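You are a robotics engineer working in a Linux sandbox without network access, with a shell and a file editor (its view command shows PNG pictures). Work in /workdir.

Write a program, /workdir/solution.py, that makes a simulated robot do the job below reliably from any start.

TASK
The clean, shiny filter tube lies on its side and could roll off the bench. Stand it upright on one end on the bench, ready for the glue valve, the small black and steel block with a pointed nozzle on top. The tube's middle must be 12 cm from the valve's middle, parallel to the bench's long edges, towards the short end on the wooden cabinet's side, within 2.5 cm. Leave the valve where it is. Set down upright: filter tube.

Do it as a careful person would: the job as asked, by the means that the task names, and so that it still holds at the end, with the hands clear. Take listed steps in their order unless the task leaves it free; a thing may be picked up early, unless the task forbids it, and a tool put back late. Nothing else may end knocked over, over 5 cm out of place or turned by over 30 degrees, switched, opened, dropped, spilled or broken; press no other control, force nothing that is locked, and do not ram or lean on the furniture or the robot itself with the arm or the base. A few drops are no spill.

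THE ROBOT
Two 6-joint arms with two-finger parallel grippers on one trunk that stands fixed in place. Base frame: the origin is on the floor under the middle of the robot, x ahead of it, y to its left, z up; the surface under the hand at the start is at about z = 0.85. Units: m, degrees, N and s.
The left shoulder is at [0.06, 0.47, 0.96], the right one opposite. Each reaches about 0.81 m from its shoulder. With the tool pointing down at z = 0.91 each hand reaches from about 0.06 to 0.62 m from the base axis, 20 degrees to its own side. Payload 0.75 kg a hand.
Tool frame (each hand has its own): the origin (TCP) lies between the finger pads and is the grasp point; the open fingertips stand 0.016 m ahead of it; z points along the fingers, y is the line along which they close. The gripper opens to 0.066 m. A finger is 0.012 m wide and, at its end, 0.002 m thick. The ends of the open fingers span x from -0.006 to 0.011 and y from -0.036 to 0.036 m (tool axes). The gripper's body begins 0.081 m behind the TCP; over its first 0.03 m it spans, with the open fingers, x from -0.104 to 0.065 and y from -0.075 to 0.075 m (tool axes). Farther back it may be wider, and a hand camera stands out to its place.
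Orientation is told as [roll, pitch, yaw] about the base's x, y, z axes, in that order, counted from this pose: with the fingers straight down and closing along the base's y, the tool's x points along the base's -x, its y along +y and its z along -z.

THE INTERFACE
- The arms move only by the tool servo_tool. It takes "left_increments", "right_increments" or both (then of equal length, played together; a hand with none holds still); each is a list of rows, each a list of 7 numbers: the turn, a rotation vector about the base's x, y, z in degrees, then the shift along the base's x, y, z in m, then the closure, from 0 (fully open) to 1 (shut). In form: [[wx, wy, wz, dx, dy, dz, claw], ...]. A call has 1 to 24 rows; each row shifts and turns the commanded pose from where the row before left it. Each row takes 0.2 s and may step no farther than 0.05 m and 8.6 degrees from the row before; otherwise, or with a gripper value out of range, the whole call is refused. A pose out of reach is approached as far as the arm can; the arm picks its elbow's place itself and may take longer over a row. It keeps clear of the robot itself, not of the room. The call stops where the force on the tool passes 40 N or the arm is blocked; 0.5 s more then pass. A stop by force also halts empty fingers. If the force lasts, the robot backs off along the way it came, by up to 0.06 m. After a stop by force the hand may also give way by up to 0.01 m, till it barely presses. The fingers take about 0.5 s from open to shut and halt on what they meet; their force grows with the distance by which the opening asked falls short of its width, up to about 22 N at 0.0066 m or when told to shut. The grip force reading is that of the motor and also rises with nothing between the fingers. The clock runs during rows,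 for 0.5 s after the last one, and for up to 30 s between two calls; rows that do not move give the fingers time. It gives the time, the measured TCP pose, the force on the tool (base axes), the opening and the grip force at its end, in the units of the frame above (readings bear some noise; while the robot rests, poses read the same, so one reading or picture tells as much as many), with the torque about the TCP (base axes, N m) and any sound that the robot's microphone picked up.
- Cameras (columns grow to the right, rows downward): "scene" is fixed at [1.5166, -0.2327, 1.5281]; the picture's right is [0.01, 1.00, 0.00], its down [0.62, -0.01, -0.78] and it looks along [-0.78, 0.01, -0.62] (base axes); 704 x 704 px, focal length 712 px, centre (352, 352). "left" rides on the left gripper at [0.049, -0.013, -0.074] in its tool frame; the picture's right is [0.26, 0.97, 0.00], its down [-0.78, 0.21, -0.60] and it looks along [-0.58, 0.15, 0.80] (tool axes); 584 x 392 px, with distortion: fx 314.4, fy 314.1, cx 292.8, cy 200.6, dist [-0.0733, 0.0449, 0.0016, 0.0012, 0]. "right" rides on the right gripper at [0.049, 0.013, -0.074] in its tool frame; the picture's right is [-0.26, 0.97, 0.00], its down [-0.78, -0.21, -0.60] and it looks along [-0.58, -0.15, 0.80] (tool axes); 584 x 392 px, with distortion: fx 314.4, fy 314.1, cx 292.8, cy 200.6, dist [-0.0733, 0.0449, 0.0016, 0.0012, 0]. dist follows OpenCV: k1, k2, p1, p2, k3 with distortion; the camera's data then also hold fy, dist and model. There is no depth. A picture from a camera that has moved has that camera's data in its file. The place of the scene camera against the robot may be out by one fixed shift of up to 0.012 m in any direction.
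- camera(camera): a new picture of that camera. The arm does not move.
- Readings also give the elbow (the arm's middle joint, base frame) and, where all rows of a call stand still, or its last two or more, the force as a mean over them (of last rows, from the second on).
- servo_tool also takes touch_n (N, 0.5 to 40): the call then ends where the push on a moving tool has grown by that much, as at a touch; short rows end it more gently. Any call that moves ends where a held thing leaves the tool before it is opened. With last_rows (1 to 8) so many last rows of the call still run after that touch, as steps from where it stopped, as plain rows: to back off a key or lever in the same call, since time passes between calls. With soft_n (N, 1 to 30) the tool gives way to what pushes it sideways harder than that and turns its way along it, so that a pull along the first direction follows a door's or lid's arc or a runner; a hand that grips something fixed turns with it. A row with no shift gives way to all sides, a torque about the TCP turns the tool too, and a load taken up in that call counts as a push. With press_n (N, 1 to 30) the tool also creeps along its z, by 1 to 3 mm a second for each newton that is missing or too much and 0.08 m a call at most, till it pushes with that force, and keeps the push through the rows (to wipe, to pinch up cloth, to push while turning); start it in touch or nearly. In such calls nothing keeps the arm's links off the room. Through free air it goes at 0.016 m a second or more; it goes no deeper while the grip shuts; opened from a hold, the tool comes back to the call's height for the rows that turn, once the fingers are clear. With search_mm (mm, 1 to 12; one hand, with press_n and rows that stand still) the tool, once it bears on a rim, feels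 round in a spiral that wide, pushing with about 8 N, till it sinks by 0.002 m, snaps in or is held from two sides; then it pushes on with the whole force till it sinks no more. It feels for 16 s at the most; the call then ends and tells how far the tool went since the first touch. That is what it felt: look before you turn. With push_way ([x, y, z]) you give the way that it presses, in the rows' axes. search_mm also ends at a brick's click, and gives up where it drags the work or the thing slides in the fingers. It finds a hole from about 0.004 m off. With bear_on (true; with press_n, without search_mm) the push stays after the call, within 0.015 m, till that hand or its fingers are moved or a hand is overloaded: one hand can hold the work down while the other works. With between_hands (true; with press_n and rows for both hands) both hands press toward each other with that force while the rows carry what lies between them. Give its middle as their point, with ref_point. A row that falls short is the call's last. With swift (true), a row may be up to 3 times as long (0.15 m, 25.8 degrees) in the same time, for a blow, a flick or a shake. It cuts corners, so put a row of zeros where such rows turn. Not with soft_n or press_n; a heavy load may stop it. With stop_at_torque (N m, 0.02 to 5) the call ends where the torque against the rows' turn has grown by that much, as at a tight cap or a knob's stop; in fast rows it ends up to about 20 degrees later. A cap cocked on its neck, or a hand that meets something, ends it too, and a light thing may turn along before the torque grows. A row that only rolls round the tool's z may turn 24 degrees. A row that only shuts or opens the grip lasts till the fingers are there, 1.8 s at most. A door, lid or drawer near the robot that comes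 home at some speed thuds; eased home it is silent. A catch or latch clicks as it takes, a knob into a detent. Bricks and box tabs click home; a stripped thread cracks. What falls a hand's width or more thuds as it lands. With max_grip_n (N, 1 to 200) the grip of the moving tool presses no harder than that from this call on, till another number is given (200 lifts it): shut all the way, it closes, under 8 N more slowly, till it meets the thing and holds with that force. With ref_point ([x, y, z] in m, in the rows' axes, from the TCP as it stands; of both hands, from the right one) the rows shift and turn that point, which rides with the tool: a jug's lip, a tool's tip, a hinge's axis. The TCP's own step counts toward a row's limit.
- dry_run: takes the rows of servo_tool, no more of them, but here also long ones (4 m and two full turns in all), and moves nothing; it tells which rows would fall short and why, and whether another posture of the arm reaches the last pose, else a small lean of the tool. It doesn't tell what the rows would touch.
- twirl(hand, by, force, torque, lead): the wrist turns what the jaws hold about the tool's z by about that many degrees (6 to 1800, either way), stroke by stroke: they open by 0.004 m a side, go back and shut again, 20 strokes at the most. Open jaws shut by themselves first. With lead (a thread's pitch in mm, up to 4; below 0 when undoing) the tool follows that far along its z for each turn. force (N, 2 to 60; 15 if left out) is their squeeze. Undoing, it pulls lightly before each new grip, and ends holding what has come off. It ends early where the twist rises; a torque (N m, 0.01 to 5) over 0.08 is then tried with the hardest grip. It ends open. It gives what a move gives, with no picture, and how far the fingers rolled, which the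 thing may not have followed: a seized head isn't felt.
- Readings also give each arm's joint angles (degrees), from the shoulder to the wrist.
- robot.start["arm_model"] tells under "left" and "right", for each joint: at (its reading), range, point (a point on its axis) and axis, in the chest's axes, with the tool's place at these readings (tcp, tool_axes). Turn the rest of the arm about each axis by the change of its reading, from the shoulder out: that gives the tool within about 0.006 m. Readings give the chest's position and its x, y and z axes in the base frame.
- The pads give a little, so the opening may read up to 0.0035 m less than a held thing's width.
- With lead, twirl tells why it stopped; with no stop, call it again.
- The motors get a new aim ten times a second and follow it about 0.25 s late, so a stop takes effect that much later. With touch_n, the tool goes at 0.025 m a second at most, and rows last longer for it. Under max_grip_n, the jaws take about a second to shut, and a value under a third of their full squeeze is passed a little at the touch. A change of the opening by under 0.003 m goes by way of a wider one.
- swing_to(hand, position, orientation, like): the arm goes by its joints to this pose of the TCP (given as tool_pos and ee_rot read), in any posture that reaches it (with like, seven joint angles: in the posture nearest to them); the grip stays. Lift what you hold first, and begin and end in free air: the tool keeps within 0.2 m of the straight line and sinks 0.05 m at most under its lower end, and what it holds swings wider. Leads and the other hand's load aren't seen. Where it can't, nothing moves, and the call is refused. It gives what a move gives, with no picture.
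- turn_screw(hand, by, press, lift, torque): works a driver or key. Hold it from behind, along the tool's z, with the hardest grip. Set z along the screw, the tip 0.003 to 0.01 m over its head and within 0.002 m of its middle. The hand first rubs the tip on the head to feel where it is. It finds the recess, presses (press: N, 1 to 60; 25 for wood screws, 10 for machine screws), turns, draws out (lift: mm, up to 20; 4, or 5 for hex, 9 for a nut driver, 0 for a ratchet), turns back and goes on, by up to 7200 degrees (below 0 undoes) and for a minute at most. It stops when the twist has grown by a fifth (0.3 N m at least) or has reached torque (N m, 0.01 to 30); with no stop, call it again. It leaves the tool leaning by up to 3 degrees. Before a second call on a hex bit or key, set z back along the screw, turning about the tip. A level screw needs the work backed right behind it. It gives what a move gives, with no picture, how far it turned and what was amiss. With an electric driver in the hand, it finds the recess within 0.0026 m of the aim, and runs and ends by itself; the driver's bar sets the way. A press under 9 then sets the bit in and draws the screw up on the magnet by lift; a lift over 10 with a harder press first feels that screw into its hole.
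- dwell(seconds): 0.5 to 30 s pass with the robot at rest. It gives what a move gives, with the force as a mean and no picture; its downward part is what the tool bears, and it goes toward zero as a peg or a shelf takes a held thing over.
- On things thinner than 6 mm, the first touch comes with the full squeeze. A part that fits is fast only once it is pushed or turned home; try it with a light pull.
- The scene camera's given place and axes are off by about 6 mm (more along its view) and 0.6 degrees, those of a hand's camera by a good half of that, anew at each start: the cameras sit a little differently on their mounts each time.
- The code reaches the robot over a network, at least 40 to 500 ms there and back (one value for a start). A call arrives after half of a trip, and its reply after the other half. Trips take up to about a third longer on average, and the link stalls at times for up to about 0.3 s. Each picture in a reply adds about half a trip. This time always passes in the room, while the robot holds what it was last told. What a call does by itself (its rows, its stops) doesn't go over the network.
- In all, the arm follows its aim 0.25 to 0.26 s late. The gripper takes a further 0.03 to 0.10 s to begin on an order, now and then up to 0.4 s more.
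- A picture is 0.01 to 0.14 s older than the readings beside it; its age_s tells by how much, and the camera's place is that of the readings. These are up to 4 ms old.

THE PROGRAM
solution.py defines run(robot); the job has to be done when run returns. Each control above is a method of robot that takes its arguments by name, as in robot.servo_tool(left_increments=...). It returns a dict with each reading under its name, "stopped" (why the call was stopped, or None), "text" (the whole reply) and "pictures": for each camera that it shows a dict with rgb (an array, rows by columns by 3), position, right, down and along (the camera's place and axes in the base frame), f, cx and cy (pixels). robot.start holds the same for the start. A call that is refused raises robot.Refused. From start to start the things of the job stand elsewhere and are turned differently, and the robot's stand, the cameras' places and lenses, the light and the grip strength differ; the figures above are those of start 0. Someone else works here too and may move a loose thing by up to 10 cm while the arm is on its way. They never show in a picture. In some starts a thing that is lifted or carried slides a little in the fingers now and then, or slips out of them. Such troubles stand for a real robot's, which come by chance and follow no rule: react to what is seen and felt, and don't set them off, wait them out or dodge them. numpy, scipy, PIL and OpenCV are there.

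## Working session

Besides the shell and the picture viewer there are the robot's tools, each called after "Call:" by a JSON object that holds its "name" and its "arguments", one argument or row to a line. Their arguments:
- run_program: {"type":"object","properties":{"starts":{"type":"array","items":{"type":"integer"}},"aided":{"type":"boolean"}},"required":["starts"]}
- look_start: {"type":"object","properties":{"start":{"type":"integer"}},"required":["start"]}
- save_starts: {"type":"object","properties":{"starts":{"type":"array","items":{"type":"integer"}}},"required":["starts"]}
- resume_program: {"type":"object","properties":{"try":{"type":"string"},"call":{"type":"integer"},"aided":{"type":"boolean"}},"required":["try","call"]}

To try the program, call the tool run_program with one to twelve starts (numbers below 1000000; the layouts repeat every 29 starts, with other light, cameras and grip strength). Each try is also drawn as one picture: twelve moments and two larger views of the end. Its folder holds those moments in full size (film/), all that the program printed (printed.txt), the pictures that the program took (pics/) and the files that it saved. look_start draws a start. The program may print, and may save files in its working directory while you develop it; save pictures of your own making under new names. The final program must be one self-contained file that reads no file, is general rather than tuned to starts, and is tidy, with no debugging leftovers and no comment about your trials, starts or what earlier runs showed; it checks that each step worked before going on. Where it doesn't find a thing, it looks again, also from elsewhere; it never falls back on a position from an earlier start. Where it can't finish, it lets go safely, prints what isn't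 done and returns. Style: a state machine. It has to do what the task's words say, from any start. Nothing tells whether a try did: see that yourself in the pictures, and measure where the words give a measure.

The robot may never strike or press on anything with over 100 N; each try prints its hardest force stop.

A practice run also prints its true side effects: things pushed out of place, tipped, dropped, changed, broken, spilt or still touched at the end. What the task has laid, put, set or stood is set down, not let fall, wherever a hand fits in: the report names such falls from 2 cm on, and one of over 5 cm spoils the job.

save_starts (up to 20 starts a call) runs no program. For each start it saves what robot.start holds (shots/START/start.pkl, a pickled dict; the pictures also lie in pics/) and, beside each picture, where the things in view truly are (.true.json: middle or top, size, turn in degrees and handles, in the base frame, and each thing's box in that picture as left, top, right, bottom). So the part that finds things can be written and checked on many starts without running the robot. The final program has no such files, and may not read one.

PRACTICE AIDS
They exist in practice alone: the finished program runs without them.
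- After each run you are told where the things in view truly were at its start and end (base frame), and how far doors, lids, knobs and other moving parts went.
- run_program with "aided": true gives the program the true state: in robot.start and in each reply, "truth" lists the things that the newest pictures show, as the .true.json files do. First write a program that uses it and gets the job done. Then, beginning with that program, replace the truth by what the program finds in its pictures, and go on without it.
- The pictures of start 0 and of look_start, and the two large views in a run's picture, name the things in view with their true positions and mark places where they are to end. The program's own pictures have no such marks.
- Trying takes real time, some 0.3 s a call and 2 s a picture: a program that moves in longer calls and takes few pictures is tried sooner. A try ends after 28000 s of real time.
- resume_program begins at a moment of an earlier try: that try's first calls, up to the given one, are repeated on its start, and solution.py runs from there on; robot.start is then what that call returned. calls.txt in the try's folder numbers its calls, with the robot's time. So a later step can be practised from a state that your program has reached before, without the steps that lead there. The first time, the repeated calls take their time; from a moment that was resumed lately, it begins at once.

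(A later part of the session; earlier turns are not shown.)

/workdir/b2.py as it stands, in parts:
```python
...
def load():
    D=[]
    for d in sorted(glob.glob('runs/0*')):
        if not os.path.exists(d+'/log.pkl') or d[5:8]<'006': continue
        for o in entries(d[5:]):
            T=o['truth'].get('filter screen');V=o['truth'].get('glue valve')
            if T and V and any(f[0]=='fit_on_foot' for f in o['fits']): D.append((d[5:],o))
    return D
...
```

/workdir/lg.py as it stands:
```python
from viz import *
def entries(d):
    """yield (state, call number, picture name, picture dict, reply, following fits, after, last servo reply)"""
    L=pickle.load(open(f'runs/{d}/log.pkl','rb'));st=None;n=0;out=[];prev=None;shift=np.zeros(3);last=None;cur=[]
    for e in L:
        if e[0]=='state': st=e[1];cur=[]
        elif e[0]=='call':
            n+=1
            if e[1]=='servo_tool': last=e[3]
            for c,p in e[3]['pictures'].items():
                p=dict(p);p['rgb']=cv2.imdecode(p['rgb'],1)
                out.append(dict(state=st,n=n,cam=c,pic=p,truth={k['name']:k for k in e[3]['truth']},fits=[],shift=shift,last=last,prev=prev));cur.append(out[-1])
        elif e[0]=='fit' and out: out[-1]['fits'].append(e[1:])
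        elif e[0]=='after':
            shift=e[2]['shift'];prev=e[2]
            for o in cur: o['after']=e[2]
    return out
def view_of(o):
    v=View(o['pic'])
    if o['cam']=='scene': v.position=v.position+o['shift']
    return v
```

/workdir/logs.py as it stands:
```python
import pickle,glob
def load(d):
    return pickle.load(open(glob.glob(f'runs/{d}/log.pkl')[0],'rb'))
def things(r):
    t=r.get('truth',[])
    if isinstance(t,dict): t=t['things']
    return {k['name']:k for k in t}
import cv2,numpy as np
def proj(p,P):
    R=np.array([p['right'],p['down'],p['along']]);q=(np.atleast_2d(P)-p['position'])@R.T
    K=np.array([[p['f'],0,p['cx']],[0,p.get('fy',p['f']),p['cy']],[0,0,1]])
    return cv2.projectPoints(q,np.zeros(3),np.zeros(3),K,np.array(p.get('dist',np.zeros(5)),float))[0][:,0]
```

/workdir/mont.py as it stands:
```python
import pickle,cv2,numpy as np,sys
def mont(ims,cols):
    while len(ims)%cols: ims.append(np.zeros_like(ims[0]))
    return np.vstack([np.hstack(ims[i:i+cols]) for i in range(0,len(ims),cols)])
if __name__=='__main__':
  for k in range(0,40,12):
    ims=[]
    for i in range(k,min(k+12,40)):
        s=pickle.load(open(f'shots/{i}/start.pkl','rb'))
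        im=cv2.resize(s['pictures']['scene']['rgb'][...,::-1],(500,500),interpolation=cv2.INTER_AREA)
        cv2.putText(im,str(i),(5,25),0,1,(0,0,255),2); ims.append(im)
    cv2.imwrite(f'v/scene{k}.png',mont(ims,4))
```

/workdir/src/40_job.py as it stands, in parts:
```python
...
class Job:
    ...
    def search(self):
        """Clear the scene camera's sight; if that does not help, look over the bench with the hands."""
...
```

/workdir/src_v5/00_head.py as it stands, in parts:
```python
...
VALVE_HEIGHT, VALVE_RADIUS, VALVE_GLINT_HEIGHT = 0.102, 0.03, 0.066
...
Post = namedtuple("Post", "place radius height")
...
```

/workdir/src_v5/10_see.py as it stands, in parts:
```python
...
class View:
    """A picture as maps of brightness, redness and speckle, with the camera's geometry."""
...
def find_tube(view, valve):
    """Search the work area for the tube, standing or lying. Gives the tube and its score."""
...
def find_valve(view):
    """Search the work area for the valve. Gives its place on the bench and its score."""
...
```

```bash
cd /workdir && cat viz.py; cat > h1.py <<'EOF'
import sys, json, glob, re, os
from viz import *
from PIL import Image
run=sys.argv[1]
fs=sorted(glob.glob(f'runs/{run}/pics/*_scene.png'), key=lambda f:int(os.path.basename(f).split('_')[0]))
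for f in fs[:int(sys.argv[2])]:
    d=json.load(open(f[:-4]+'.json'))
    d['rgb']=np.array(Image.open(f).convert('RGB'))
    v=View(d)
    p,s=find_valve(v)
    t,ts=find_tube(v,Post(p,VALVE_RADIUS,VALVE_HEIGHT))
    print(os.path.basename(f), np.round(p,3), round(s,2), np.round(t.middle,3), np.round(t.axis,2), round(ts,2))
EOF
python h1.py 030_start1038 30; cat runs/030_start1038/pics/000_scene.json
```

```text
import glob,time,json,pickle,cv2,numpy as np
from mont import mont
from logs import *
exec(''.join(open(f).read() for f in sorted(glob.glob('src/*.py'))))
np.set_printoptions(precision=3,suppress=True,linewidth=200)
def draw(view,rgb,tube=None,valve=None,k=1):
    im=cv2.resize(rgb[...,::-1],None,fx=k,fy=k,interpolation=cv2.INTER_CUBIC)
    def pl(P,c):
        for u,v in view.project(P[0])[0]:
            if abs(u)<1e4 and abs(v)<1e4: cv2.circle(im,(int((u+.5)*k),int((v+.5)*k)),1,c,-1)
    if tube is not None:
        s=Cylinders(tube.middle[None],tube.axis[None],TUBE_LENGTH,TUBE_RADIUS,view.position)
        pl(s.outline(14,14),(0,0,255));pl(s.points(1.0,np.linspace(0,6.28,20),BORE_RADIUS),(0,255,0))
    if valve is not None:
        s=Cylinders(flat(valve)[None]+UP*(BENCH_Z+VALVE_BASE_HEIGHT/2),UP[None],VALVE_BASE_HEIGHT,VALVE_BASE_RADIUS,view.position)
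        pl(s.outline(5,10),(0,255,255));pl(s.points(np.array([5.3]),0.,0.),(255,0,255))
    return im
def crop(im,c,w,h):
    im=cv2.copyMakeBorder(im,h,h,w,w,0);u,v=np.clip(c,0,[im.shape[1]-2*w,im.shape[0]-2*h]).astype(int)+[w,h]
    return im[v-h//2:v+h//2,u-w//2:u+w//2].copy()
000_scene.png [ 0.534 -0.43   0.85 ] 0.46 [0.434 0.163 0.864] [1.   0.01 0.  ] 0.72
001_scene.png [ 0.533 -0.43   0.85 ] 0.46 [0.434 0.163 0.864] [1.   0.01 0.  ] 0.72
007_scene.png [ 0.534 -0.43   0.85 ] 0.47 [0.434 0.163 0.864] [1. 0. 0.] 0.72
008_scene.png [ 0.534 -0.43   0.85 ] 0.47 [0.434 0.163 0.864] [1.   0.01 0.  ] 0.72
025_scene.png [0.481 0.183 0.85 ] 0.46 [0.435 0.166 0.864] [ 1.   -0.01  0.  ] 0.4
028_scene.png [ 0.534 -0.431  0.85 ] 0.46 [0.517 0.121 0.864] [-0.56  0.83  0.  ] 0.67
033_scene.png [0.41  0.245 0.85 ] 0.66 [0.516 0.123 0.864] [-0.57  0.82  0.  ] 0.66
036_scene.png [0.43  0.198 0.85 ] 0.61 [0.519 0.121 0.864] [-0.58  0.81  0.  ] 0.65
075_scene.png [ 0.432 -0.026  0.85 ] 0.53 [ 0.502 -0.084  0.864] [0.94 0.33 0.  ] 0.42
086_scene.png [ 0.534 -0.43   0.85 ] 0.46 [ 0.558 -0.063  0.864] [0.31 0.95 0.  ] 0.39
087_scene.png [ 0.534 -0.43   0.85 ] 0.46 [ 0.558 -0.063  0.864] [0.31 0.95 0.  ] 0.39
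104_scene.png [ 0.45  -0.276  0.85 ] 0.59 [ 0.447 -0.231  0.907] [0. 0. 1.] 0.39
113_scene.png [0.316 0.024 0.85 ] 0.58 [ 0.558 -0.063  0.864] [0.31 0.95 0.  ] 0.39
148_scene.png [0.426 0.043 0.85 ] 0.54 [ 0.547 -0.059  0.864] [-0.11  0.99  0.  ] 0.46
179_scene.png [ 0.519 -0.054  0.85 ] 0.56 [0.496 0.013 0.864] [0.08 1.   0.  ] 0.4
189_scene.png [ 0.534 -0.43   0.85 ] 0.47 [ 0.559 -0.057  0.864] [0.29 0.96 0.  ] 0.37
190_scene.png [ 0.534 -0.43   0.85 ] 0.47 [ 0.555 -0.065  0.864] [0.31 0.95 0.  ] 0.37
202_scene.png [ 0.534 -0.43   0.85 ] 0.46 [ 0.557 -0.063  0.864] [0.32 0.95 0.  ] 0.37
203_scene.png [ 0.534 -0.431  0.85 ] 0.46 [ 0.556 -0.063  0.864] [0.29 0.96 0.  ] 0.38
218_scene.png [0.459 0.132 0.85 ] 0.67 [ 0.556 -0.063  0.864] [0.3  0.95 0.  ] 0.38
225_scene.png [0.338 0.032 0.85 ] 0.58 [ 0.359 -0.133  0.864] [0.69 0.73 0.  ] 0.4
261_scene.png [0.448 0.06  0.85 ] 0.55 [ 0.553 -0.072  0.864] [0.13 0.99 0.  ] 0.38
270_scene.png [ 0.534 -0.43   0.85 ] 0.46 [ 0.559 -0.057  0.864] [0.29 0.96 0.  ] 0.38
271_scene.png [ 0.534 -0.43   0.85 ] 0.46 [ 0.557 -0.063  0.864] [0.32 0.95 0.  ] 0.38
286_scene.png [0.458 0.141 0.85 ] 0.59 [ 0.56  -0.059  0.864] [0.24 0.97 0.  ] 0.38
292_scene.png [0.335 0.039 0.85 ] 0.58 [ 0.559 -0.057  0.864] [0.29 0.96 0.  ] 0.38
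296_scene.png [0.323 0.021 0.85 ] 0.65 [ 0.406 -0.119  0.864] [0.86 0.51 0.  ] 0.4
332_scene.png [0.448 0.058 0.85 ] 0.55 [ 0.528 -0.072  0.864] [-0.8  0.6  0. ] 0.35
341_scene.png [ 0.534 -0.43   0.85 ] 0.46 [ 0.558 -0.062  0.864] [0.3  0.95 0.  ] 0.37
342_scene.png [ 0.534 -0.43   0.85 ] 0.46 [ 0.559 -0.057  0.864] [0.29 0.96 0.  ] 0.39
{"position": [0.909, 0.5428, 1.7737], "right": [-0.9019, 0.432, 0.0], "down": [0.3401, 0.7101, -0.6165], "along": [-0.2663, -0.556, -0.7874], "f": 572.4, "cx": 352.0, "cy": 352.0, "age_s": 0.046}
```

View /workdir/runs/030_start1038/pics/001_scene.png

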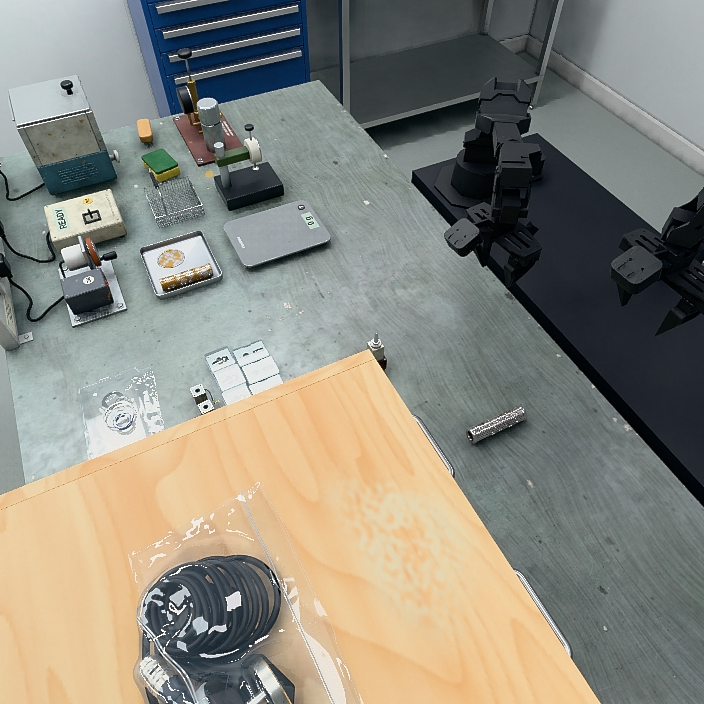

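View /workdir/runs/030_start1038/pics/086_scene.png

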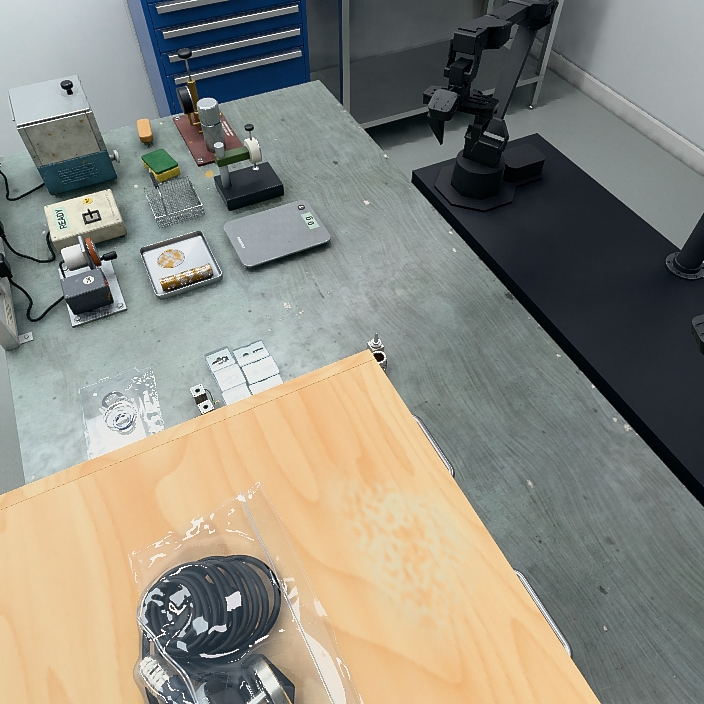

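```bash
cd /workdir && ls shots | tr '\n' ' '; echo; cat > h2.py <<'EOF'
import glob, json, numpy as np, os, re
seen={}
for f in glob.glob('shots/*/pics/000_scene.json')+glob.glob('runs/*/pics/000_scene.json'):
    m=re.search(r'(?:shots/|_start)(\d+)/',f)
    if m: seen[int(m.group(1))]=json.load(open(f))
for s in sorted(seen, key=lambda s:(s%29,s)):
    d=seen[s]
    print(s%29, s, np.round(d['position'],2), round(d['f']), end=' | ')
    
EOF
python h2.py | fold -w 200; ls shots/200 shots/200/pics; cat shots/200/pics/000_scene.true.json | head -c 1500; cat b7.py
```

```text
0 1 10 11 12 13 14 15 16 17 18 19 2 20 200 201 202 203 204 205 206 207 208 209 21 210 211 212 213 214 215 216 217 218 219 22 220 221 222 223 224 225 226 227 228 229 23 230 231 232 233 234 235 236 237 238 239 24 240 241 242 243 244 245 246 247 248 249 25 250 251 252 253 254 255 256 257 258 259 26 27 28 29 3 30 31 32 33 34 35 36 37 38 39 4 5 6 7 8 9 
0 0 [ 1.52 -0.23  1.53] 712 | 0 29 [ 1.32 -0.52  1.69] 578 | 0 203 [ 1.42 -0.53  1.55] 619 | 0 232 [ 1.1  -0.67  1.75] 592 | 0 319 [ 1.24 -0.66  1.65] 593 | 0 1015 [ 0.94 -0.84  1.68] 743 | 1 1 [1.57 
0.   2.05] 929 | 1 30 [ 0.89 -0.66  1.81] 685 | 1 204 [ 1.36 -0.59  1.54] 626 | 1 233 [1.52 0.1  1.51] 735 | 1 320 [ 1.2  -0.47  1.78] 558 | 1 1016 [1.45 0.06 1.62] 717 | 2 2 [ 1.16 -1.02  1.87] 963 |
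 2 31 [0.55 0.54 1.76] 788 | 2 205 [ 1.64 -0.76  1.68] 919 | 2 234 [ 1.2  -0.51  1.76] 562 | 2 321 [ 1.48 -0.02  1.57] 786 | 2 1017 [ 0.99 -0.63  1.8 ] 611 | 3 3 [ 1.34 -0.62  2.1 ] 736 | 3 32 [ 1.35 
-0.64  1.58] 615 | 3 206 [ 1.35 -0.68  1.53] 638 | 3 235 [ 1.38 -0.55  1.61] 586 | 3 322 [ 1.31 -0.62  1.63] 590 | 3 1018 [ 1.37 -0.67  1.52] 642 | 4 4 [ 1.08 -0.99  2.01] 924 | 4 33 [ 1.36 -0.72  1.5
2] 634 | 4 207 [ 1.44 -0.27  1.68] 623 | 4 236 [ 1.18 -0.79  1.59] 590 | 4 323 [ 1.1  -0.57  1.84] 552 | 4 1019 [ 0.97 -0.94  1.58] 672 | 5 5 [ 1.42 -0.34  1.63] 609 | 5 34 [ 1.17 -0.49  1.79] 558 | 5
 208 [ 1.22 -0.6   1.68] 588 | 5 237 [0.69 0.49 1.84] 644 | 5 1020 [ 0.8  -0.81  1.7 ] 670 | 6 6 [ 1.34 -0.64  1.57] 613 | 6 35 [ 1.13 -0.76  1.64] 658 | 6 209 [ 1.47 -0.36  1.62] 608 | 6 238 [ 1.16 -
0.66  1.72] 584 | 6 1021 [ 0.96 -0.74  1.74] 714 | 7 7 [ 1.8  -0.1   1.83] 967 | 7 36 [ 1.36 -0.35  1.76] 573 | 7 210 [ 1.37 -0.67  1.5 ] 646 | 7 239 [0.93 0.57 1.83] 608 | 7 1022 [ 0.89 -0.94  2.06] 
920 | 8 8 [ 1.54 -0.16  1.5 ] 716 | 8 37 [ 1.38 -0.83  1.85] 871 | 8 211 [ 1.07 -0.47  1.83] 550 | 8 240 [0.99 0.54 1.87] 626 | 8 1023 [ 1.16 -0.64  1.65] 601 | 9 9 [ 1.36 -1.35  1.94] 967 | 9 38 [ 0.
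78 -0.81  1.65] 633 | 9 212 [ 1.38 -0.53  1.52] 632 | 9 241 [ 0.84 -0.64  1.81] 712 | 9 1024 [ 1.41 -0.31  1.63] 602 | 10 10 [ 1.29 -0.6   1.69] 564 | 10 39 [ 1.59 -0.84  1.75] 852 | 10 213 [ 0.94 -0.
9   1.58] 659 | 10 242 [ 1.29 -0.59  1.67] 601 | 10 300 [ 1.52 -0.05  1.59] 771 | 10 1025 [ 1.11 -0.78  1.64] 672 | 11 11 [ 1.35 -0.89  1.87] 858 | 11 214 [ 1.31 -0.51  1.66] 581 | 11 243 [ 1.08 -0.87
  1.51] 751 | 11 301 [ 1.25 -0.83  1.99] 863 | 11 1026 [ 1.05 -0.56  1.82] 562 | 12 12 [ 0.94 -0.68  1.78] 688 | 12 215 [ 0.77 -0.7   1.81] 666 | 12 244 [1.48 0.02 1.58] 750 | 12 302 [ 1.24 -0.61  1.6
8] 561 | 12 1027 [ 1.01 -0.57  1.83] 580 | 13 13 [ 1.05 -0.62  1.78] 599 | 13 216 [ 1.24 -0.04  1.83] 683 | 13 245 [ 1.4  -0.92  1.79] 894 | 13 303 [ 1.11 -0.63  1.74] 604 | 13 1028 [ 1.38 -0.41  1.65
] 586 | 14 14 [ 1.33 -0.61  1.57] 612 | 14 217 [ 1.31 -0.5   1.67] 581 | 14 246 [ 1.22 -0.46  1.77] 557 | 14 304 [ 1.05 -0.89  1.5 ] 776 | 14 1000 [0.82 0.48 1.79] 659 | 14 1029 [ 1.13 -1.03  1.88] 96
4 | 15 15 [ 0.38 -0.82  1.58] 513 | 15 218 [ 1.07 -0.98  1.96] 962 | 15 247 [ 1.08 -0.5   1.88] 520 | 15 305 [ 0.8  -0.81  1.72] 690 | 15 1001 [ 1.49 -0.14  1.56] 711 | 15 1030 [ 1.3  -0.89  1.91] 848
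 | 16 16 [2.17 0.04 1.91] 967 | 16 219 [ 1.3 -0.7  1.5] 658 | 16 248 [ 1.54 -0.04  1.52] 792 | 16 306 [ 1.15 -0.69  1.66] 627 | 16 1002 [ 1.05 -0.65  1.75] 616 | 16 1031 [ 1.05 -0.61  1.79] 589 | 17 1
7 [1.39 0.07 1.72] 762 | 17 220 [ 0.89 -0.71  1.75] 699 | 17 249 [ 0.95 -0.9   1.51] 666 | 17 307 [ 1.39 -0.62  1.48] 653 | 17 1003 [ 1.11 -0.82  1.53] 749 | 17 1032 [ 0.84 -0.75  1.73] 658 | 18 18 [ 
1.11 -0.85  1.58] 703 | 18 221 [ 0.88 -0.74  1.8 ] 724 | 18 250 [ 0.8  -0.74  1.81] 699 | 18 308 [ 1.15 -0.77  1.63] 637 | 18 1004 [1.03 0.73 1.96] 734 | 18 1033 [ 0.38 -0.94  1.56] 542 | 19 19 [ 0.28
 -0.94  1.5 ] 536 | 19 222 [ 1.38 -0.63  1.53] 625 | 19 251 [ 1.23 -0.65  1.67] 578 | 19 309 [ 0.3  -0.9   1.59] 539 | 19 1005 [ 0.28 -0.95  1.49] 570 | 19 1034 [ 1.08 -0.84  1.62] 680 | 20 20 [ 1.49 
-0.02  1.61] 762 | 20 223 [ 1.11 -0.74  1.64] 660 | 20 252 [ 1.3  -0.12  1.8 ] 629 | 20 310 [ 1.5  -0.69  1.91] 811 | 20 1006 [ 1.23 -0.61  1.66] 590 | 20 1035 [ 2.15 -0.29  1.93] 967 | 21 21 [ 1.08 -
0.78  1.56] 712 | 21 224 [1.48 0.05 1.58] 770 | 21 253 [ 1.5  -0.06  1.58] 722 | 21 311 [0.95 0.5  1.83] 590 | 21 1007 [ 0.9  -0.87  1.52] 662 | 21 1036 [ 1.3  -0.31  1.74] 572 | 22 22 [ 0.71 -0.75  1
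.74] 618 | 22 225 [ 1.25 -0.67  1.54] 644 | 22 254 [ 1.13 -0.73  1.59] 677 | 22 312 [ 0.86 -0.72  1.74] 714 | 22 1008 [ 0.84 -0.68  1.78] 715 | 22 1037 [ 1.27 -0.81  1.96] 866 | 23 23 [ 1.37 -0.34  1.
66] 592 | 23 226 [ 1.24 -0.59  2.11] 758 | 23 255 [ 1.19 -0.43  1.79] 565 | 23 313 [ 1.45 -0.45  1.48] 653 | 23 1009 [ 1.26 -0.62  1.59] 622 | 23 1038 [0.91 0.54 1.77] 572 | 24 24 [ 1.43 -0.47  1.49] 
648 | 24 227 [ 0.92 -0.75  1.69] 745 | 24 256 [ 1.08 -0.67  1.69] 638 | 24 314 [ 0.75 -0.7   1.78] 642 | 24 1010 [ 1.17 -0.39  1.81] 554 | 24 1039 [ 0.98 -0.7   1.71] 702 | 25 25 [ 1.23 -0.75  1.54] 6
60 | 25 228 [ 1.03 -0.87  1.55] 754 | 25 257 [ 1.22 -0.63  1.66] 589 | 25 315 [ 0.87 -0.94  1.54] 672 | 25 1011 [1.03 0.64 2.06] 733 | 25 1040 [0.68 0.49 1.8 ] 713 | 26 26 [ 1.49 -0.01  1.57] 731 | 26
 200 [ 1.44 -0.4   1.63] 620 | 26 229 [ 0.85 -0.77  1.82] 731 | 26 258 [ 1.07 -0.65  1.81] 572 | 26 316 [ 1.23 -0.62  1.72] 566 | 26 1012 [ 1.78 -0.06  1.82] 967 | 27 27 [1.15 0.59 2.04] 742 | 27 201 
[ 1.48 -0.75  1.96] 783 | 27 230 [ 1.44 -0.16  1.71] 671 | 27 259 [ 1.75 -0.87  2.3 ] 957 | 27 317 [ 0.86 -0.81  1.75] 666 | 27 1013 [ 1.18 -0.44  1.94] 491 | 28 28 [0.8  0.57 1.74] 562 | 28 202 [0.8 
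 0.46 1.82] 647 | 28 231 [ 1.42 -0.44  1.67] 607 | 28 318 [ 1.5  -0.    1.82] 647 | 28 1014 [ 1.47 -0.16  1.61] 686 | shots/200:
pics
start.pkl

shots/200/pics:
000_left.json
000_left.png
000_left.true.json
000_right.json
000_right.png
000_right.true.json
000_scene.json
000_scene.png
000_scene.true.json
{"time_s": 0.0, "things": [{"name": "filter screen", "centre": [0.443, 0.02, 0.864], "size": [0.029, 0.029, 0.114], "yaw": -90.0, "tilt": 90, "foot_top_z": [0.847, 0.881], "box": [424, 222, 454, 265]}, {"name": "bench middle", "top": [0.8, -0.23, 0.85], "size": [0.5, 0.66], "yaw": -90.0}, {"name": "glue valve nozzle", "centre": [0.502, -0.136, 0.935], "size": [0.015, 0.013, 0.032], "yaw": -90.0, "tilt": 0, "foot_top_z": [0.918, 0.951], "box": [370, 234, 378, 248]}, {"name": "glue valve", "centre": [0.502, -0.135, 0.886], "size": [0.062, 0.035, 0.073], "yaw": -90.0, "tilt": 0, "foot_top_z": [0.85, 0.923], "box": [358, 244, 389, 282]}]}from lg import *
import sys,glob,os,multiprocessing as mp
class R: pass
def one(n):
    S=pickle.load(open(f'shots/{n}/start.pkl','rb'));T={}
    for f in glob.glob(f'shots/{n}/pics/*.true.json'):
        t=json.load(open(f));t=t['things'] if isinstance(t,dict) else t
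        T.update({k['name']:k for k in t})
    pic=S['pictures']['scene'];v=View(pic)
    le=find_long_edge(v);cab=find_cabinet(v);vp,vs=find_valve(v);t,s=find_tube(v,Post(vp,.03,.1) if vs>.65 else None)
    c=np.array(T['filter screen']['centre']) if 'filter screen' in T else np.full(3,np.nan);vc=np.array(T['glue valve']['centre']) if 'glue valve' in T else np.full(3,np.nan)
    cost=np.nan
    if cab is not None and vs>.65:
        r=R();r.start=S;arms=[Arm(r,a) for a in('left','right')]
        g=resting(vp+np.sign((cab.mean(0)-vp)@le)*.12*le,UP)
        cost=Planner(arms,Post(vp,.03,.102),g,cab,v.position).grip(t).cost
    return n,s,vs,norm(flat(t.middle-c))*1000,norm(flat(vp-vc))*1000,norm(flat(t.middle-c-vp+vc))*1000,bearing(le)-90,np.nan if cab is None else (cab.mean(0)-vp)@le,cost,bearing(vc-v.position),norm(vc-v.position)
if __name__=='__main__':
    cv2.setNumThreads(1)
    N=sorted(int(d[6:]) for d in glob.glob('shots/*') if int(d[6:])>=int(sys.argv[1]))
    A=np.array(mp.Pool().map(one,N))
    print('n tubescore valvescore tubeerr valveerr rel edge side cost bear dist')
    print(np.nanpercentile(A,[0,5,50,95,100],axis=0))
    for a in A:
        if np.isnan(a).any() or a[1]<.6 or a[2]<.72 or a[3]>40 or a[4]>40 or a[5]>14 or abs(a[6])>2 or a[7]<.2 or a[8]>7: print(np.round(a,2))
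```

Call:
{"name": "save_starts", "arguments": {
  "starts": [1038,1000,1004,1011,1040,311,3000,3001,3002,3003,3004,3005,3006,3007,3008,3009,3010,3011,3012,3013]
}}

```text
shots/1038: start.pkl, pics/000_scene.true.json, pics/000_right.true.json, pics/000_left.true.json
shots/1000: start.pkl, pics/000_scene.true.json, pics/000_right.true.json, pics/000_left.true.json
shots/1004: start.pkl, pics/000_scene.true.json, pics/000_right.true.json, pics/000_left.true.json
shots/1011: start.pkl, pics/000_scene.true.json, pics/000_right.true.json, pics/000_left.true.json
shots/1040: start.pkl, pics/000_scene.true.json, pics/000_right.true.json, pics/000_left.true.json
shots/311: start.pkl, pics/000_scene.true.json, pics/000_right.true.json, pics/000_left.true.json
shots/3000: start.pkl, pics/000_scene.true.json, pics/000_right.true.json, pics/000_left.true.json
shots/3001: start.pkl, pics/000_scene.true.json, pics/000_right.true.json, pics/000_left.true.json
shots/3002: start.pkl, pics/000_scene.true.json, pics/000_right.true.json, pics/000_left.true.json
shots/3003: start.pkl, pics/000_scene.true.json, pics/000_right.true.json, pics/000_left.true.json
shots/3004: start.pkl, pics/000_scene.true.json, pics/000_right.true.json, pics/000_left.true.json
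shots/3005: start.pkl, pics/000_scene.true.json, pics/000_right.true.json, pics/000_left.true.json
shots/3006: start.pkl, pics/000_scene.true.json, pics/000_right.true.json, pics/000_left.true.json
shots/3007: start.pkl, pics/000_scene.true.json, pics/000_right.true.json, pics/000_left.true.json
shots/3008: start.pkl, pics/000_scene.true.json, pics/000_right.true.json, pics/000_left.true.json
shots/3009: start.pkl, pics/000_scene.true.json, pics/000_right.true.json, pics/000_left.true.json
shots/3010: start.pkl, pics/000_scene.true.json, pics/000_right.true.json, pics/000_left.true.json
shots/3011: start.pkl, pics/000_scene.true.json, pics/000_right.true.json, pics/000_left.true.json
shots/3012: start.pkl, pics/000_scene.true.json, pics/000_right.true.json, pics/000_left.true.json
shots/3013: start.pkl, pics/000_scene.true.json, pics/000_right.true.json, pics/000_left.true.json
```

Call:
{"name": "save_starts", "arguments": {
  "starts": [3014,3015,3016,3017,3018,3019,3020,3021,3022,3023,3024,3025,3026,3027,3028,3029,3030,3031,3032,3033]
}}

```text
shots/3014: start.pkl, pics/000_scene.true.json, pics/000_right.true.json, pics/000_left.true.json
shots/3015: start.pkl, pics/000_scene.true.json, pics/000_right.true.json, pics/000_left.true.json
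shots/3016: start.pkl, pics/000_scene.true.json, pics/000_right.true.json, pics/000_left.true.json
shots/3017: start.pkl, pics/000_scene.true.json, pics/000_right.true.json, pics/000_left.true.json
shots/3018: start.pkl, pics/000_scene.true.json, pics/000_right.true.json, pics/000_left.true.json
shots/3019: start.pkl, pics/000_scene.true.json, pics/000_right.true.json, pics/000_left.true.json
shots/3020: start.pkl, pics/000_scene.true.json, pics/000_right.true.json, pics/000_left.true.json
shots/3021: start.pkl, pics/000_scene.true.json, pics/000_right.true.json, pics/000_left.true.json
shots/3022: start.pkl, pics/000_scene.true.json, pics/000_right.true.json, pics/000_left.true.json
shots/3023: start.pkl, pics/000_scene.true.json, pics/000_right.true.json, pics/000_left.true.json
shots/3024: start.pkl, pics/000_scene.true.json, pics/000_right.true.json, pics/000_left.true.json
shots/3025: start.pkl, pics/000_scene.true.json, pics/000_right.true.json, pics/000_left.true.json
shots/3026: start.pkl, pics/000_scene.true.json, pics/000_right.true.json, pics/000_left.true.json
shots/3027: start.pkl, pics/000_scene.true.json, pics/000_right.true.json, pics/000_left.true.json
shots/3028: start.pkl, pics/000_scene.true.json, pics/000_right.true.json, pics/000_left.true.json
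shots/3029: start.pkl, pics/000_scene.true.json, pics/000_right.true.json, pics/000_left.true.json
shots/3030: start.pkl, pics/000_scene.true.json, pics/000_right.true.json, pics/000_left.true.json
shots/3031: start.pkl, pics/000_scene.true.json, pics/000_right.true.json, pics/000_left.true.json
shots/3032: start.pkl, pics/000_scene.true.json, pics/000_right.true.json, pics/000_left.true.json
shots/3033: start.pkl, pics/000_scene.true.json, pics/000_right.true.json, pics/000_left.true.json
```

Call:
{"name": "save_starts", "arguments": {
  "starts": [3034,3035,3036,3037,3038,3039,3040,3041,3042,3043,3044,3045,3046,3047,3048,3049,3050,3051,3052,3053]
}}

```text
shots/3034: start.pkl, pics/000_scene.true.json, pics/000_right.true.json, pics/000_left.true.json
shots/3035: start.pkl, pics/000_scene.true.json, pics/000_right.true.json, pics/000_left.true.json
shots/3036: start.pkl, pics/000_scene.true.json, pics/000_right.true.json, pics/000_left.true.json
shots/3037: start.pkl, pics/000_scene.true.json, pics/000_right.true.json, pics/000_left.true.json
shots/3038: start.pkl, pics/000_scene.true.json, pics/000_right.true.json, pics/000_left.true.json
shots/3039: start.pkl, pics/000_scene.true.json, pics/000_right.true.json, pics/000_left.true.json
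shots/3040: start.pkl, pics/000_scene.true.json, pics/000_right.true.json, pics/000_left.true.json
shots/3041: start.pkl, pics/000_scene.true.json, pics/000_right.true.json, pics/000_left.true.json
shots/3042: start.pkl, pics/000_scene.true.json, pics/000_right.true.json, pics/000_left.true.json
shots/3043: start.pkl, pics/000_scene.true.json, pics/000_right.true.json, pics/000_left.true.json
shots/3044: start.pkl, pics/000_scene.true.json, pics/000_right.true.json, pics/000_left.true.json
shots/3045: start.pkl, pics/000_scene.true.json, pics/000_right.true.json, pics/000_left.true.json
shots/3046: start.pkl, pics/000_scene.true.json, pics/000_right.true.json, pics/000_left.true.json
shots/3047: start.pkl, pics/000_scene.true.json, pics/000_right.true.json, pics/000_left.true.json
shots/3048: start.pkl, pics/000_scene.true.json, pics/000_right.true.json, pics/000_left.true.json
shots/3049: start.pkl, pics/000_scene.true.json, pics/000_right.true.json, pics/000_left.true.json
shots/3050: start.pkl, pics/000_scene.true.json, pics/000_right.true.json, pics/000_left.true.json
shots/3051: start.pkl, pics/000_scene.true.json, pics/000_right.true.json, pics/000_left.true.json
shots/3052: start.pkl, pics/000_scene.true.json, pics/000_right.true.json, pics/000_left.true.json
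shots/3053: start.pkl, pics/000_scene.true.json, pics/000_right.true.json, pics/000_left.true.json
```

Call:
{"name": "save_starts", "arguments": {
  "starts": [3054,3055,3056,3057,3058,3059,3060,3061,3062,3063,3064,3065,3066,3067,3068,3069,3070,3071,3072,3073]
}}

```text
shots/3054: start.pkl, pics/000_scene.true.json, pics/000_right.true.json, pics/000_left.true.json
shots/3055: start.pkl, pics/000_scene.true.json, pics/000_right.true.json, pics/000_left.true.json
shots/3056: start.pkl, pics/000_scene.true.json, pics/000_right.true.json, pics/000_left.true.json
shots/3057: start.pkl, pics/000_scene.true.json, pics/000_right.true.json, pics/000_left.true.json
shots/3058: start.pkl, pics/000_scene.true.json, pics/000_right.true.json, pics/000_left.true.json
shots/3059: start.pkl, pics/000_scene.true.json, pics/000_right.true.json, pics/000_left.true.json
shots/3060: start.pkl, pics/000_scene.true.json, pics/000_right.true.json, pics/000_left.true.json
shots/3061: start.pkl, pics/000_scene.true.json, pics/000_right.true.json, pics/000_left.true.json
shots/3062: start.pkl, pics/000_scene.true.json, pics/000_right.true.json, pics/000_left.true.json
shots/3063: start.pkl, pics/000_scene.true.json, pics/000_right.true.json, pics/000_left.true.json
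shots/3064: start.pkl, pics/000_scene.true.json, pics/000_right.true.json, pics/000_left.true.json
shots/3065: start.pkl, pics/000_scene.true.json, pics/000_right.true.json, pics/000_left.true.json
shots/3066: start.pkl, pics/000_scene.true.json, pics/000_right.true.json, pics/000_left.true.json
shots/3067: start.pkl, pics/000_scene.true.json, pics/000_right.true.json, pics/000_left.true.json
shots/3068: start.pkl, pics/000_scene.true.json, pics/000_right.true.json, pics/000_left.true.json
shots/3069: start.pkl, pics/000_scene.true.json, pics/000_right.true.json, pics/000_left.true.json
shots/3070: start.pkl, pics/000_scene.true.json, pics/000_right.true.json, pics/000_left.true.json
shots/3071: start.pkl, pics/000_scene.true.json, pics/000_right.true.json, pics/000_left.true.json
shots/3072: start.pkl, pics/000_scene.true.json, pics/000_right.true.json, pics/000_left.true.json
shots/3073: start.pkl, pics/000_scene.true.json, pics/000_right.true.json, pics/000_left.true.json
```

Call:
{"name": "save_starts", "arguments": {
  "starts": [3074,3075,3076,3077,3078,3079,3080,3081,3082,3083,3084,3085,3086,3087,3088,3089,3090,3091,3092,3093]
}}

```text
shots/3074: start.pkl, pics/000_scene.true.json, pics/000_right.true.json, pics/000_left.true.json
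shots/3075: start.pkl, pics/000_scene.true.json, pics/000_right.true.json, pics/000_left.true.json
shots/3076: start.pkl, pics/000_scene.true.json, pics/000_right.true.json, pics/000_left.true.json
shots/3077: start.pkl, pics/000_scene.true.json, pics/000_right.true.json, pics/000_left.true.json
shots/3078: start.pkl, pics/000_scene.true.json, pics/000_right.true.json, pics/000_left.true.json
shots/3079: start.pkl, pics/000_scene.true.json, pics/000_right.true.json, pics/000_left.true.json
shots/3080: start.pkl, pics/000_scene.true.json, pics/000_right.true.json, pics/000_left.true.json
shots/3081: start.pkl, pics/000_scene.true.json, pics/000_right.true.json, pics/000_left.true.json
shots/3082: start.pkl, pics/000_scene.true.json, pics/000_right.true.json, pics/000_left.true.json
shots/3083: start.pkl, pics/000_scene.true.json, pics/000_right.true.json, pics/000_left.true.json
shots/3084: start.pkl, pics/000_scene.true.json, pics/000_right.true.json, pics/000_left.true.json
shots/3085: start.pkl, pics/000_scene.true.json, pics/000_right.true.json, pics/000_left.true.json
shots/3086: start.pkl, pics/000_scene.true.json, pics/000_right.true.json, pics/000_left.true.json
shots/3087: start.pkl, pics/000_scene.true.json, pics/000_right.true.json, pics/000_left.true.json
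shots/3088: start.pkl, pics/000_scene.true.json, pics/000_right.true.json, pics/000_left.true.json
shots/3089: start.pkl, pics/000_scene.true.json, pics/000_right.true.json, pics/000_left.true.json
shots/3090: start.pkl, pics/000_scene.true.json, pics/000_right.true.json, pics/000_left.true.json
shots/3091: start.pkl, pics/000_scene.true.json, pics/000_right.true.json, pics/000_left.true.json
shots/3092: start.pkl, pics/000_scene.true.json, pics/000_right.true.json, pics/000_left.true.json
shots/3093: start.pkl, pics/000_scene.true.json, pics/000_right.true.json, pics/000_left.true.json
```

Call:
{"name": "save_starts", "arguments": {
  "starts": [3094,3095,3096,3097,3098,3099,3100,3101,3102,3103,3104,3105,3106,3107,3108,3109,3110,3111,3112,3113]
}}

```text
shots/3094: start.pkl, pics/000_scene.true.json, pics/000_right.true.json, pics/000_left.true.json
shots/3095: start.pkl, pics/000_scene.true.json, pics/000_right.true.json, pics/000_left.true.json
shots/3096: start.pkl, pics/000_scene.true.json, pics/000_right.true.json, pics/000_left.true.json
shots/3097: start.pkl, pics/000_scene.true.json, pics/000_right.true.json, pics/000_left.true.json
shots/3098: start.pkl, pics/000_scene.true.json, pics/000_right.true.json, pics/000_left.true.json
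shots/3099: start.pkl, pics/000_scene.true.json, pics/000_right.true.json, pics/000_left.true.json
shots/3100: start.pkl, pics/000_scene.true.json, pics/000_right.true.json, pics/000_left.true.json
shots/3101: start.pkl, pics/000_scene.true.json, pics/000_right.true.json, pics/000_left.true.json
shots/3102: start.pkl, pics/000_scene.true.json, pics/000_right.true.json, pics/000_left.true.json
shots/3103: start.pkl, pics/000_scene.true.json, pics/000_right.true.json, pics/000_left.true.json
shots/3104: start.pkl, pics/000_scene.true.json, pics/000_right.true.json, pics/000_left.true.json
shots/3105: start.pkl, pics/000_scene.true.json, pics/000_right.true.json, pics/000_left.true.json
shots/3106: start.pkl, pics/000_scene.true.json, pics/000_right.true.json, pics/000_left.true.json
shots/3107: start.pkl, pics/000_scene.true.json, pics/000_right.true.json, pics/000_left.true.json
shots/3108: start.pkl, pics/000_scene.true.json, pics/000_right.true.json, pics/000_left.true.json
shots/3109: start.pkl, pics/000_scene.true.json, pics/000_right.true.json, pics/000_left.true.json
shots/3110: start.pkl, pics/000_scene.true.json, pics/000_right.true.json, pics/000_left.true.json
shots/3111: start.pkl, pics/000_scene.true.json, pics/000_right.true.json, pics/000_left.true.json
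shots/3112: start.pkl, pics/000_scene.true.json, pics/000_right.true.json, pics/000_left.true.json
shots/3113: start.pkl, pics/000_scene.true.json, pics/000_right.true.json, pics/000_left.true.json
```

Call:
{"name": "save_starts", "arguments": {
  "starts": [3114,3115,3116,3117,3118,3119,3120,3121,3122,3123,3124,3125,3126,3127,3128,3129,3130,3131,3132,3133]
}}

```text
shots/3114: start.pkl, pics/000_scene.true.json, pics/000_right.true.json, pics/000_left.true.json
shots/3115: start.pkl, pics/000_scene.true.json, pics/000_right.true.json, pics/000_left.true.json
shots/3116: start.pkl, pics/000_scene.true.json, pics/000_right.true.json, pics/000_left.true.json
shots/3117: start.pkl, pics/000_scene.true.json, pics/000_right.true.json, pics/000_left.true.json
shots/3118: start.pkl, pics/000_scene.true.json, pics/000_right.true.json, pics/000_left.true.json
shots/3119: start.pkl, pics/000_scene.true.json, pics/000_right.true.json, pics/000_left.true.json
shots/3120: start.pkl, pics/000_scene.true.json, pics/000_right.true.json, pics/000_left.true.json
shots/3121: start.pkl, pics/000_scene.true.json, pics/000_right.true.json, pics/000_left.true.json
shots/3122: start.pkl, pics/000_scene.true.json, pics/000_right.true.json, pics/000_left.true.json
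shots/3123: start.pkl, pics/000_scene.true.json, pics/000_right.true.json, pics/000_left.true.json
shots/3124: start.pkl, pics/000_scene.true.json, pics/000_right.true.json, pics/000_left.true.json
shots/3125: start.pkl, pics/000_scene.true.json, pics/000_right.true.json, pics/000_left.true.json
shots/3126: start.pkl, pics/000_scene.true.json, pics/000_right.true.json, pics/000_left.true.json
shots/3127: start.pkl, pics/000_scene.true.json, pics/000_right.true.json, pics/000_left.true.json
shots/3128: start.pkl, pics/000_scene.true.json, pics/000_right.true.json, pics/000_left.true.json
shots/3129: start.pkl, pics/000_scene.true.json, pics/000_right.true.json, pics/000_left.true.json
shots/3130: start.pkl, pics/000_scene.true.json, pics/000_right.true.json, pics/000_left.true.json
shots/3131: start.pkl, pics/000_scene.true.json, pics/000_right.true.json, pics/000_left.true.json
shots/3132: start.pkl, pics/000_scene.true.json, pics/000_right.true.json, pics/000_left.true.json
shots/3133: start.pkl, pics/000_scene.true.json, pics/000_right.true.json, pics/000_left.true.json
```

Call:
{"name": "save_starts", "arguments": {
  "starts": [3134,3135,3136,3137,3138,3139,3140,3141,3142,3143,3144,3145,3146,3147,3148,3149,3150,3151,3152,3153]
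}}

```text
shots/3134: start.pkl, pics/000_scene.true.json, pics/000_right.true.json, pics/000_left.true.json
shots/3135: start.pkl, pics/000_scene.true.json, pics/000_right.true.json, pics/000_left.true.json
shots/3136: start.pkl, pics/000_scene.true.json, pics/000_right.true.json, pics/000_left.true.json
shots/3137: start.pkl, pics/000_scene.true.json, pics/000_right.true.json, pics/000_left.true.json
shots/3138: start.pkl, pics/000_scene.true.json, pics/000_right.true.json, pics/000_left.true.json
shots/3139: start.pkl, pics/000_scene.true.json, pics/000_right.true.json, pics/000_left.true.json
shots/3140: start.pkl, pics/000_scene.true.json, pics/000_right.true.json, pics/000_left.true.json
shots/3141: start.pkl, pics/000_scene.true.json, pics/000_right.true.json, pics/000_left.true.json
shots/3142: start.pkl, pics/000_scene.true.json, pics/000_right.true.json, pics/000_left.true.json
shots/3143: start.pkl, pics/000_scene.true.json, pics/000_right.true.json, pics/000_left.true.json
shots/3144: start.pkl, pics/000_scene.true.json, pics/000_right.true.json, pics/000_left.true.json
shots/3145: start.pkl, pics/000_scene.true.json, pics/000_right.true.json, pics/000_left.true.json
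shots/3146: start.pkl, pics/000_scene.true.json, pics/000_right.true.json, pics/000_left.true.json
shots/3147: start.pkl, pics/000_scene.true.json, pics/000_right.true.json, pics/000_left.true.json
shots/3148: start.pkl, pics/000_scene.true.json, pics/000_right.true.json, pics/000_left.true.json
shots/3149: start.pkl, pics/000_scene.true.json, pics/000_right.true.json, pics/000_left.true.json
shots/3150: start.pkl, pics/000_scene.true.json, pics/000_right.true.json, pics/000_left.true.json
shots/3151: start.pkl, pics/000_scene.true.json, pics/000_right.true.json, pics/000_left.true.json
shots/3152: start.pkl, pics/000_scene.true.json, pics/000_right.true.json, pics/000_left.true.json
shots/3153: start.pkl, pics/000_scene.true.json, pics/000_right.true.json, pics/000_left.true.json
```

Call:
{"name": "save_starts", "arguments": {
  "starts": [3154,3155,3156,3157,3158,3159,3160,3161,3162,3163,3164,3165,3166,3167,3168,3169,3170,3171,3172,3173]
}}

```text
shots/3154: start.pkl, pics/000_scene.true.json, pics/000_right.true.json, pics/000_left.true.json
shots/3155: start.pkl, pics/000_scene.true.json, pics/000_right.true.json, pics/000_left.true.json
shots/3156: start.pkl, pics/000_scene.true.json, pics/000_right.true.json, pics/000_left.true.json
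shots/3157: start.pkl, pics/000_scene.true.json, pics/000_right.true.json, pics/000_left.true.json
shots/3158: start.pkl, pics/000_scene.true.json, pics/000_right.true.json, pics/000_left.true.json
shots/3159: start.pkl, pics/000_scene.true.json, pics/000_right.true.json, pics/000_left.true.json
shots/3160: start.pkl, pics/000_scene.true.json, pics/000_right.true.json, pics/000_left.true.json
shots/3161: start.pkl, pics/000_scene.true.json, pics/000_right.true.json, pics/000_left.true.json
shots/3162: start.pkl, pics/000_scene.true.json, pics/000_right.true.json, pics/000_left.true.json
shots/3163: start.pkl, pics/000_scene.true.json, pics/000_right.true.json, pics/000_left.true.json
shots/3164: start.pkl, pics/000_scene.true.json, pics/000_right.true.json, pics/000_left.true.json
shots/3165: start.pkl, pics/000_scene.true.json, pics/000_right.true.json, pics/000_left.true.json
shots/3166: start.pkl, pics/000_scene.true.json, pics/000_right.true.json, pics/000_left.true.json
shots/3167: start.pkl, pics/000_scene.true.json, pics/000_right.true.json, pics/000_left.true.json
shots/3168: start.pkl, pics/000_scene.true.json, pics/000_right.true.json, pics/000_left.true.json
shots/3169: start.pkl, pics/000_scene.true.json, pics/000_right.true.json, pics/000_left.true.json
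shots/3170: start.pkl, pics/000_scene.true.json, pics/000_right.true.json, pics/000_left.true.json
shots/3171: start.pkl, pics/000_scene.true.json, pics/000_right.true.json, pics/000_left.true.json
shots/3172: start.pkl, pics/000_scene.true.json, pics/000_right.true.json, pics/000_left.true.json
shots/3173: start.pkl, pics/000_scene.true.json, pics/000_right.true.json, pics/000_left.true.json
```

Call:
{"name": "save_starts", "arguments": {
  "starts": [3174,3175,3176,3177,3178,3179,3180,3181,3182,3183,3184,3185,3186,3187,3188,3189,3190,3191,3192,3193]
}}

```text
shots/3174: start.pkl, pics/000_scene.true.json, pics/000_right.true.json, pics/000_left.true.json
shots/3175: start.pkl, pics/000_scene.true.json, pics/000_right.true.json, pics/000_left.true.json
shots/3176: start.pkl, pics/000_scene.true.json, pics/000_right.true.json, pics/000_left.true.json
shots/3177: start.pkl, pics/000_scene.true.json, pics/000_right.true.json, pics/000_left.true.json
shots/3178: start.pkl, pics/000_scene.true.json, pics/000_right.true.json, pics/000_left.true.json
shots/3179: start.pkl, pics/000_scene.true.json, pics/000_right.true.json, pics/000_left.true.json
shots/3180: start.pkl, pics/000_scene.true.json, pics/000_right.true.json, pics/000_left.true.json
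shots/3181: start.pkl, pics/000_scene.true.json, pics/000_right.true.json, pics/000_left.true.json
shots/3182: start.pkl, pics/000_scene.true.json, pics/000_right.true.json, pics/000_left.true.json
shots/3183: start.pkl, pics/000_scene.true.json, pics/000_right.true.json, pics/000_left.true.json
shots/3184: start.pkl, pics/000_scene.true.json, pics/000_right.true.json, pics/000_left.true.json
shots/3185: start.pkl, pics/000_scene.true.json, pics/000_right.true.json, pics/000_left.true.json
shots/3186: start.pkl, pics/000_scene.true.json, pics/000_right.true.json, pics/000_left.true.json
shots/3187: start.pkl, pics/000_scene.true.json, pics/000_right.true.json, pics/000_left.true.json
shots/3188: start.pkl, pics/000_scene.true.json, pics/000_right.true.json, pics/000_left.true.json
shots/3189: start.pkl, pics/000_scene.true.json, pics/000_right.true.json, pics/000_left.true.json
shots/3190: start.pkl, pics/000_scene.true.json, pics/000_right.true.json, pics/000_left.true.json
shots/3191: start.pkl, pics/000_scene.true.json, pics/000_right.true.json, pics/000_left.true.json
shots/3192: start.pkl, pics/000_scene.true.json, pics/000_right.true.json, pics/000_left.true.json
shots/3193: start.pkl, pics/000_scene.true.json, pics/000_right.true.json, pics/000_left.true.json
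```

Call:
{"name": "save_starts", "arguments": {
  "starts": [3194,3195,3196,3197,3198,3199,3200,3201,3202,3203,3204,3205,3206,3207,3208,3209,3210,3211,3212,3213]
}}

```text
shots/3194: start.pkl, pics/000_scene.true.json, pics/000_right.true.json, pics/000_left.true.json
shots/3195: start.pkl, pics/000_scene.true.json, pics/000_right.true.json, pics/000_left.true.json
shots/3196: start.pkl, pics/000_scene.true.json, pics/000_right.true.json, pics/000_left.true.json
shots/3197: start.pkl, pics/000_scene.true.json, pics/000_right.true.json, pics/000_left.true.json
shots/3198: start.pkl, pics/000_scene.true.json, pics/000_right.true.json, pics/000_left.true.json
shots/3199: start.pkl, pics/000_scene.true.json, pics/000_right.true.json, pics/000_left.true.json
shots/3200: start.pkl, pics/000_scene.true.json, pics/000_right.true.json, pics/000_left.true.json
shots/3201: start.pkl, pics/000_scene.true.json, pics/000_right.true.json, pics/000_left.true.json
shots/3202: start.pkl, pics/000_scene.true.json, pics/000_right.true.json, pics/000_left.true.json
shots/3203: start.pkl, pics/000_scene.true.json, pics/000_right.true.json, pics/000_left.true.json
shots/3204: start.pkl, pics/000_scene.true.json, pics/000_right.true.json, pics/000_left.true.json
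shots/3205: start.pkl, pics/000_scene.true.json, pics/000_right.true.json, pics/000_left.true.json
shots/3206: start.pkl, pics/000_scene.true.json, pics/000_right.true.json, pics/000_left.true.json
shots/3207: start.pkl, pics/000_scene.true.json, pics/000_right.true.json, pics/000_left.true.json
shots/3208: start.pkl, pics/000_scene.true.json, pics/000_right.true.json, pics/000_left.true.json
shots/3209: start.pkl, pics/000_scene.true.json, pics/000_right.true.json, pics/000_left.true.json
shots/3210: start.pkl, pics/000_scene.true.json, pics/000_right.true.json, pics/000_left.true.json
shots/3211: start.pkl, pics/000_scene.true.json, pics/000_right.true.json, pics/000_left.true.json
shots/3212: start.pkl, pics/000_scene.true.json, pics/000_right.true.json, pics/000_left.true.json
shots/3213: start.pkl, pics/000_scene.true.json, pics/000_right.true.json, pics/000_left.true.json
```

```bash
cd /workdir && nproc && time python b7.py 300
```

```text
2
n tubescore valvescore tubeerr valveerr rel edge side cost bear dist
[[ 311.       0.519    0.462    2.025    1.019    0.37    -1.8      0.202    0.399 -179.792    0.957]
 [3004.95     0.634    0.738    4.016    4.565    1.34    -0.8      0.26     0.427 -173.599    1.039]
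 [3103.5      0.843    0.841   16.124   15.251    4.138   -0.       0.444    0.768  138.921    1.166]
 [3202.05     0.962    0.952   35.438   31.761   10.798    1.       0.621    4.986  174.578    1.574]
 [3213.       0.99     0.97    68.308  380.717  372.552    1.6      0.734    8.377  179.075    1.986]]
[1038.      0.72    0.46   11.84  380.72  372.55    0.4     0.73     nan -119.24    1.12]
[1040.      0.59    0.79   17.69   18.71    1.77    0.2     0.48    7.15  -94.39    1.18]
[3041.      0.61    0.85   16.01   20.68    6.13   -0.      0.49    8.38  -80.18    1.17]
[3055.      0.58    0.88    4.03    2.34    4.54   -0.2     0.67    6.77  -82.55    1.54]
[3084.      0.63    0.67    9.41   10.05    6.77    0.6     0.56    4.54  125.14    1.03]
[3093.      0.7     0.8    58.39   44.05   18.62   -0.2     0.56    0.77  128.87    1.1 ]
[3096.      0.94    0.84   45.71   24.49   21.94   -1.2     0.52    4.28  157.08    1.04]
[3104.      0.64    0.71   13.64   14.3     1.87    0.8     0.44    0.42  115.04    1.16]
[3130.      0.52    0.84   18.85   22.83    4.     -0.      0.36    5.01  -82.96    1.49]
[3161.      0.76    0.83   68.31   57.4    10.91   -0.6     0.45    0.76  128.94    1.9 ]
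[3183.      0.79    0.8    31.08   18.91   14.86    0.4     0.6     4.3   147.18    1.41]
[3190.      0.59    0.83   14.1     7.71    8.6    -0.      0.55    0.72   80.63    1.08]
[3197.      0.89    0.87   44.16   39.27    4.95   -0.8     0.24    1.15  167.66    1.16]
[3200.      0.72    0.71   14.11   11.55    5.76    0.4     0.62    4.98  155.66    1.15]
[3206.      0.81    0.77   41.82   39.33    4.38   -0.4     0.42    2.63  148.41    1.13]
[3207.      0.71    0.7    19.24   18.34    3.      0.4     0.55    3.78  115.71    1.4 ]
real	2m23.325s
user	4m18.631s
sys	0m2.141s
```

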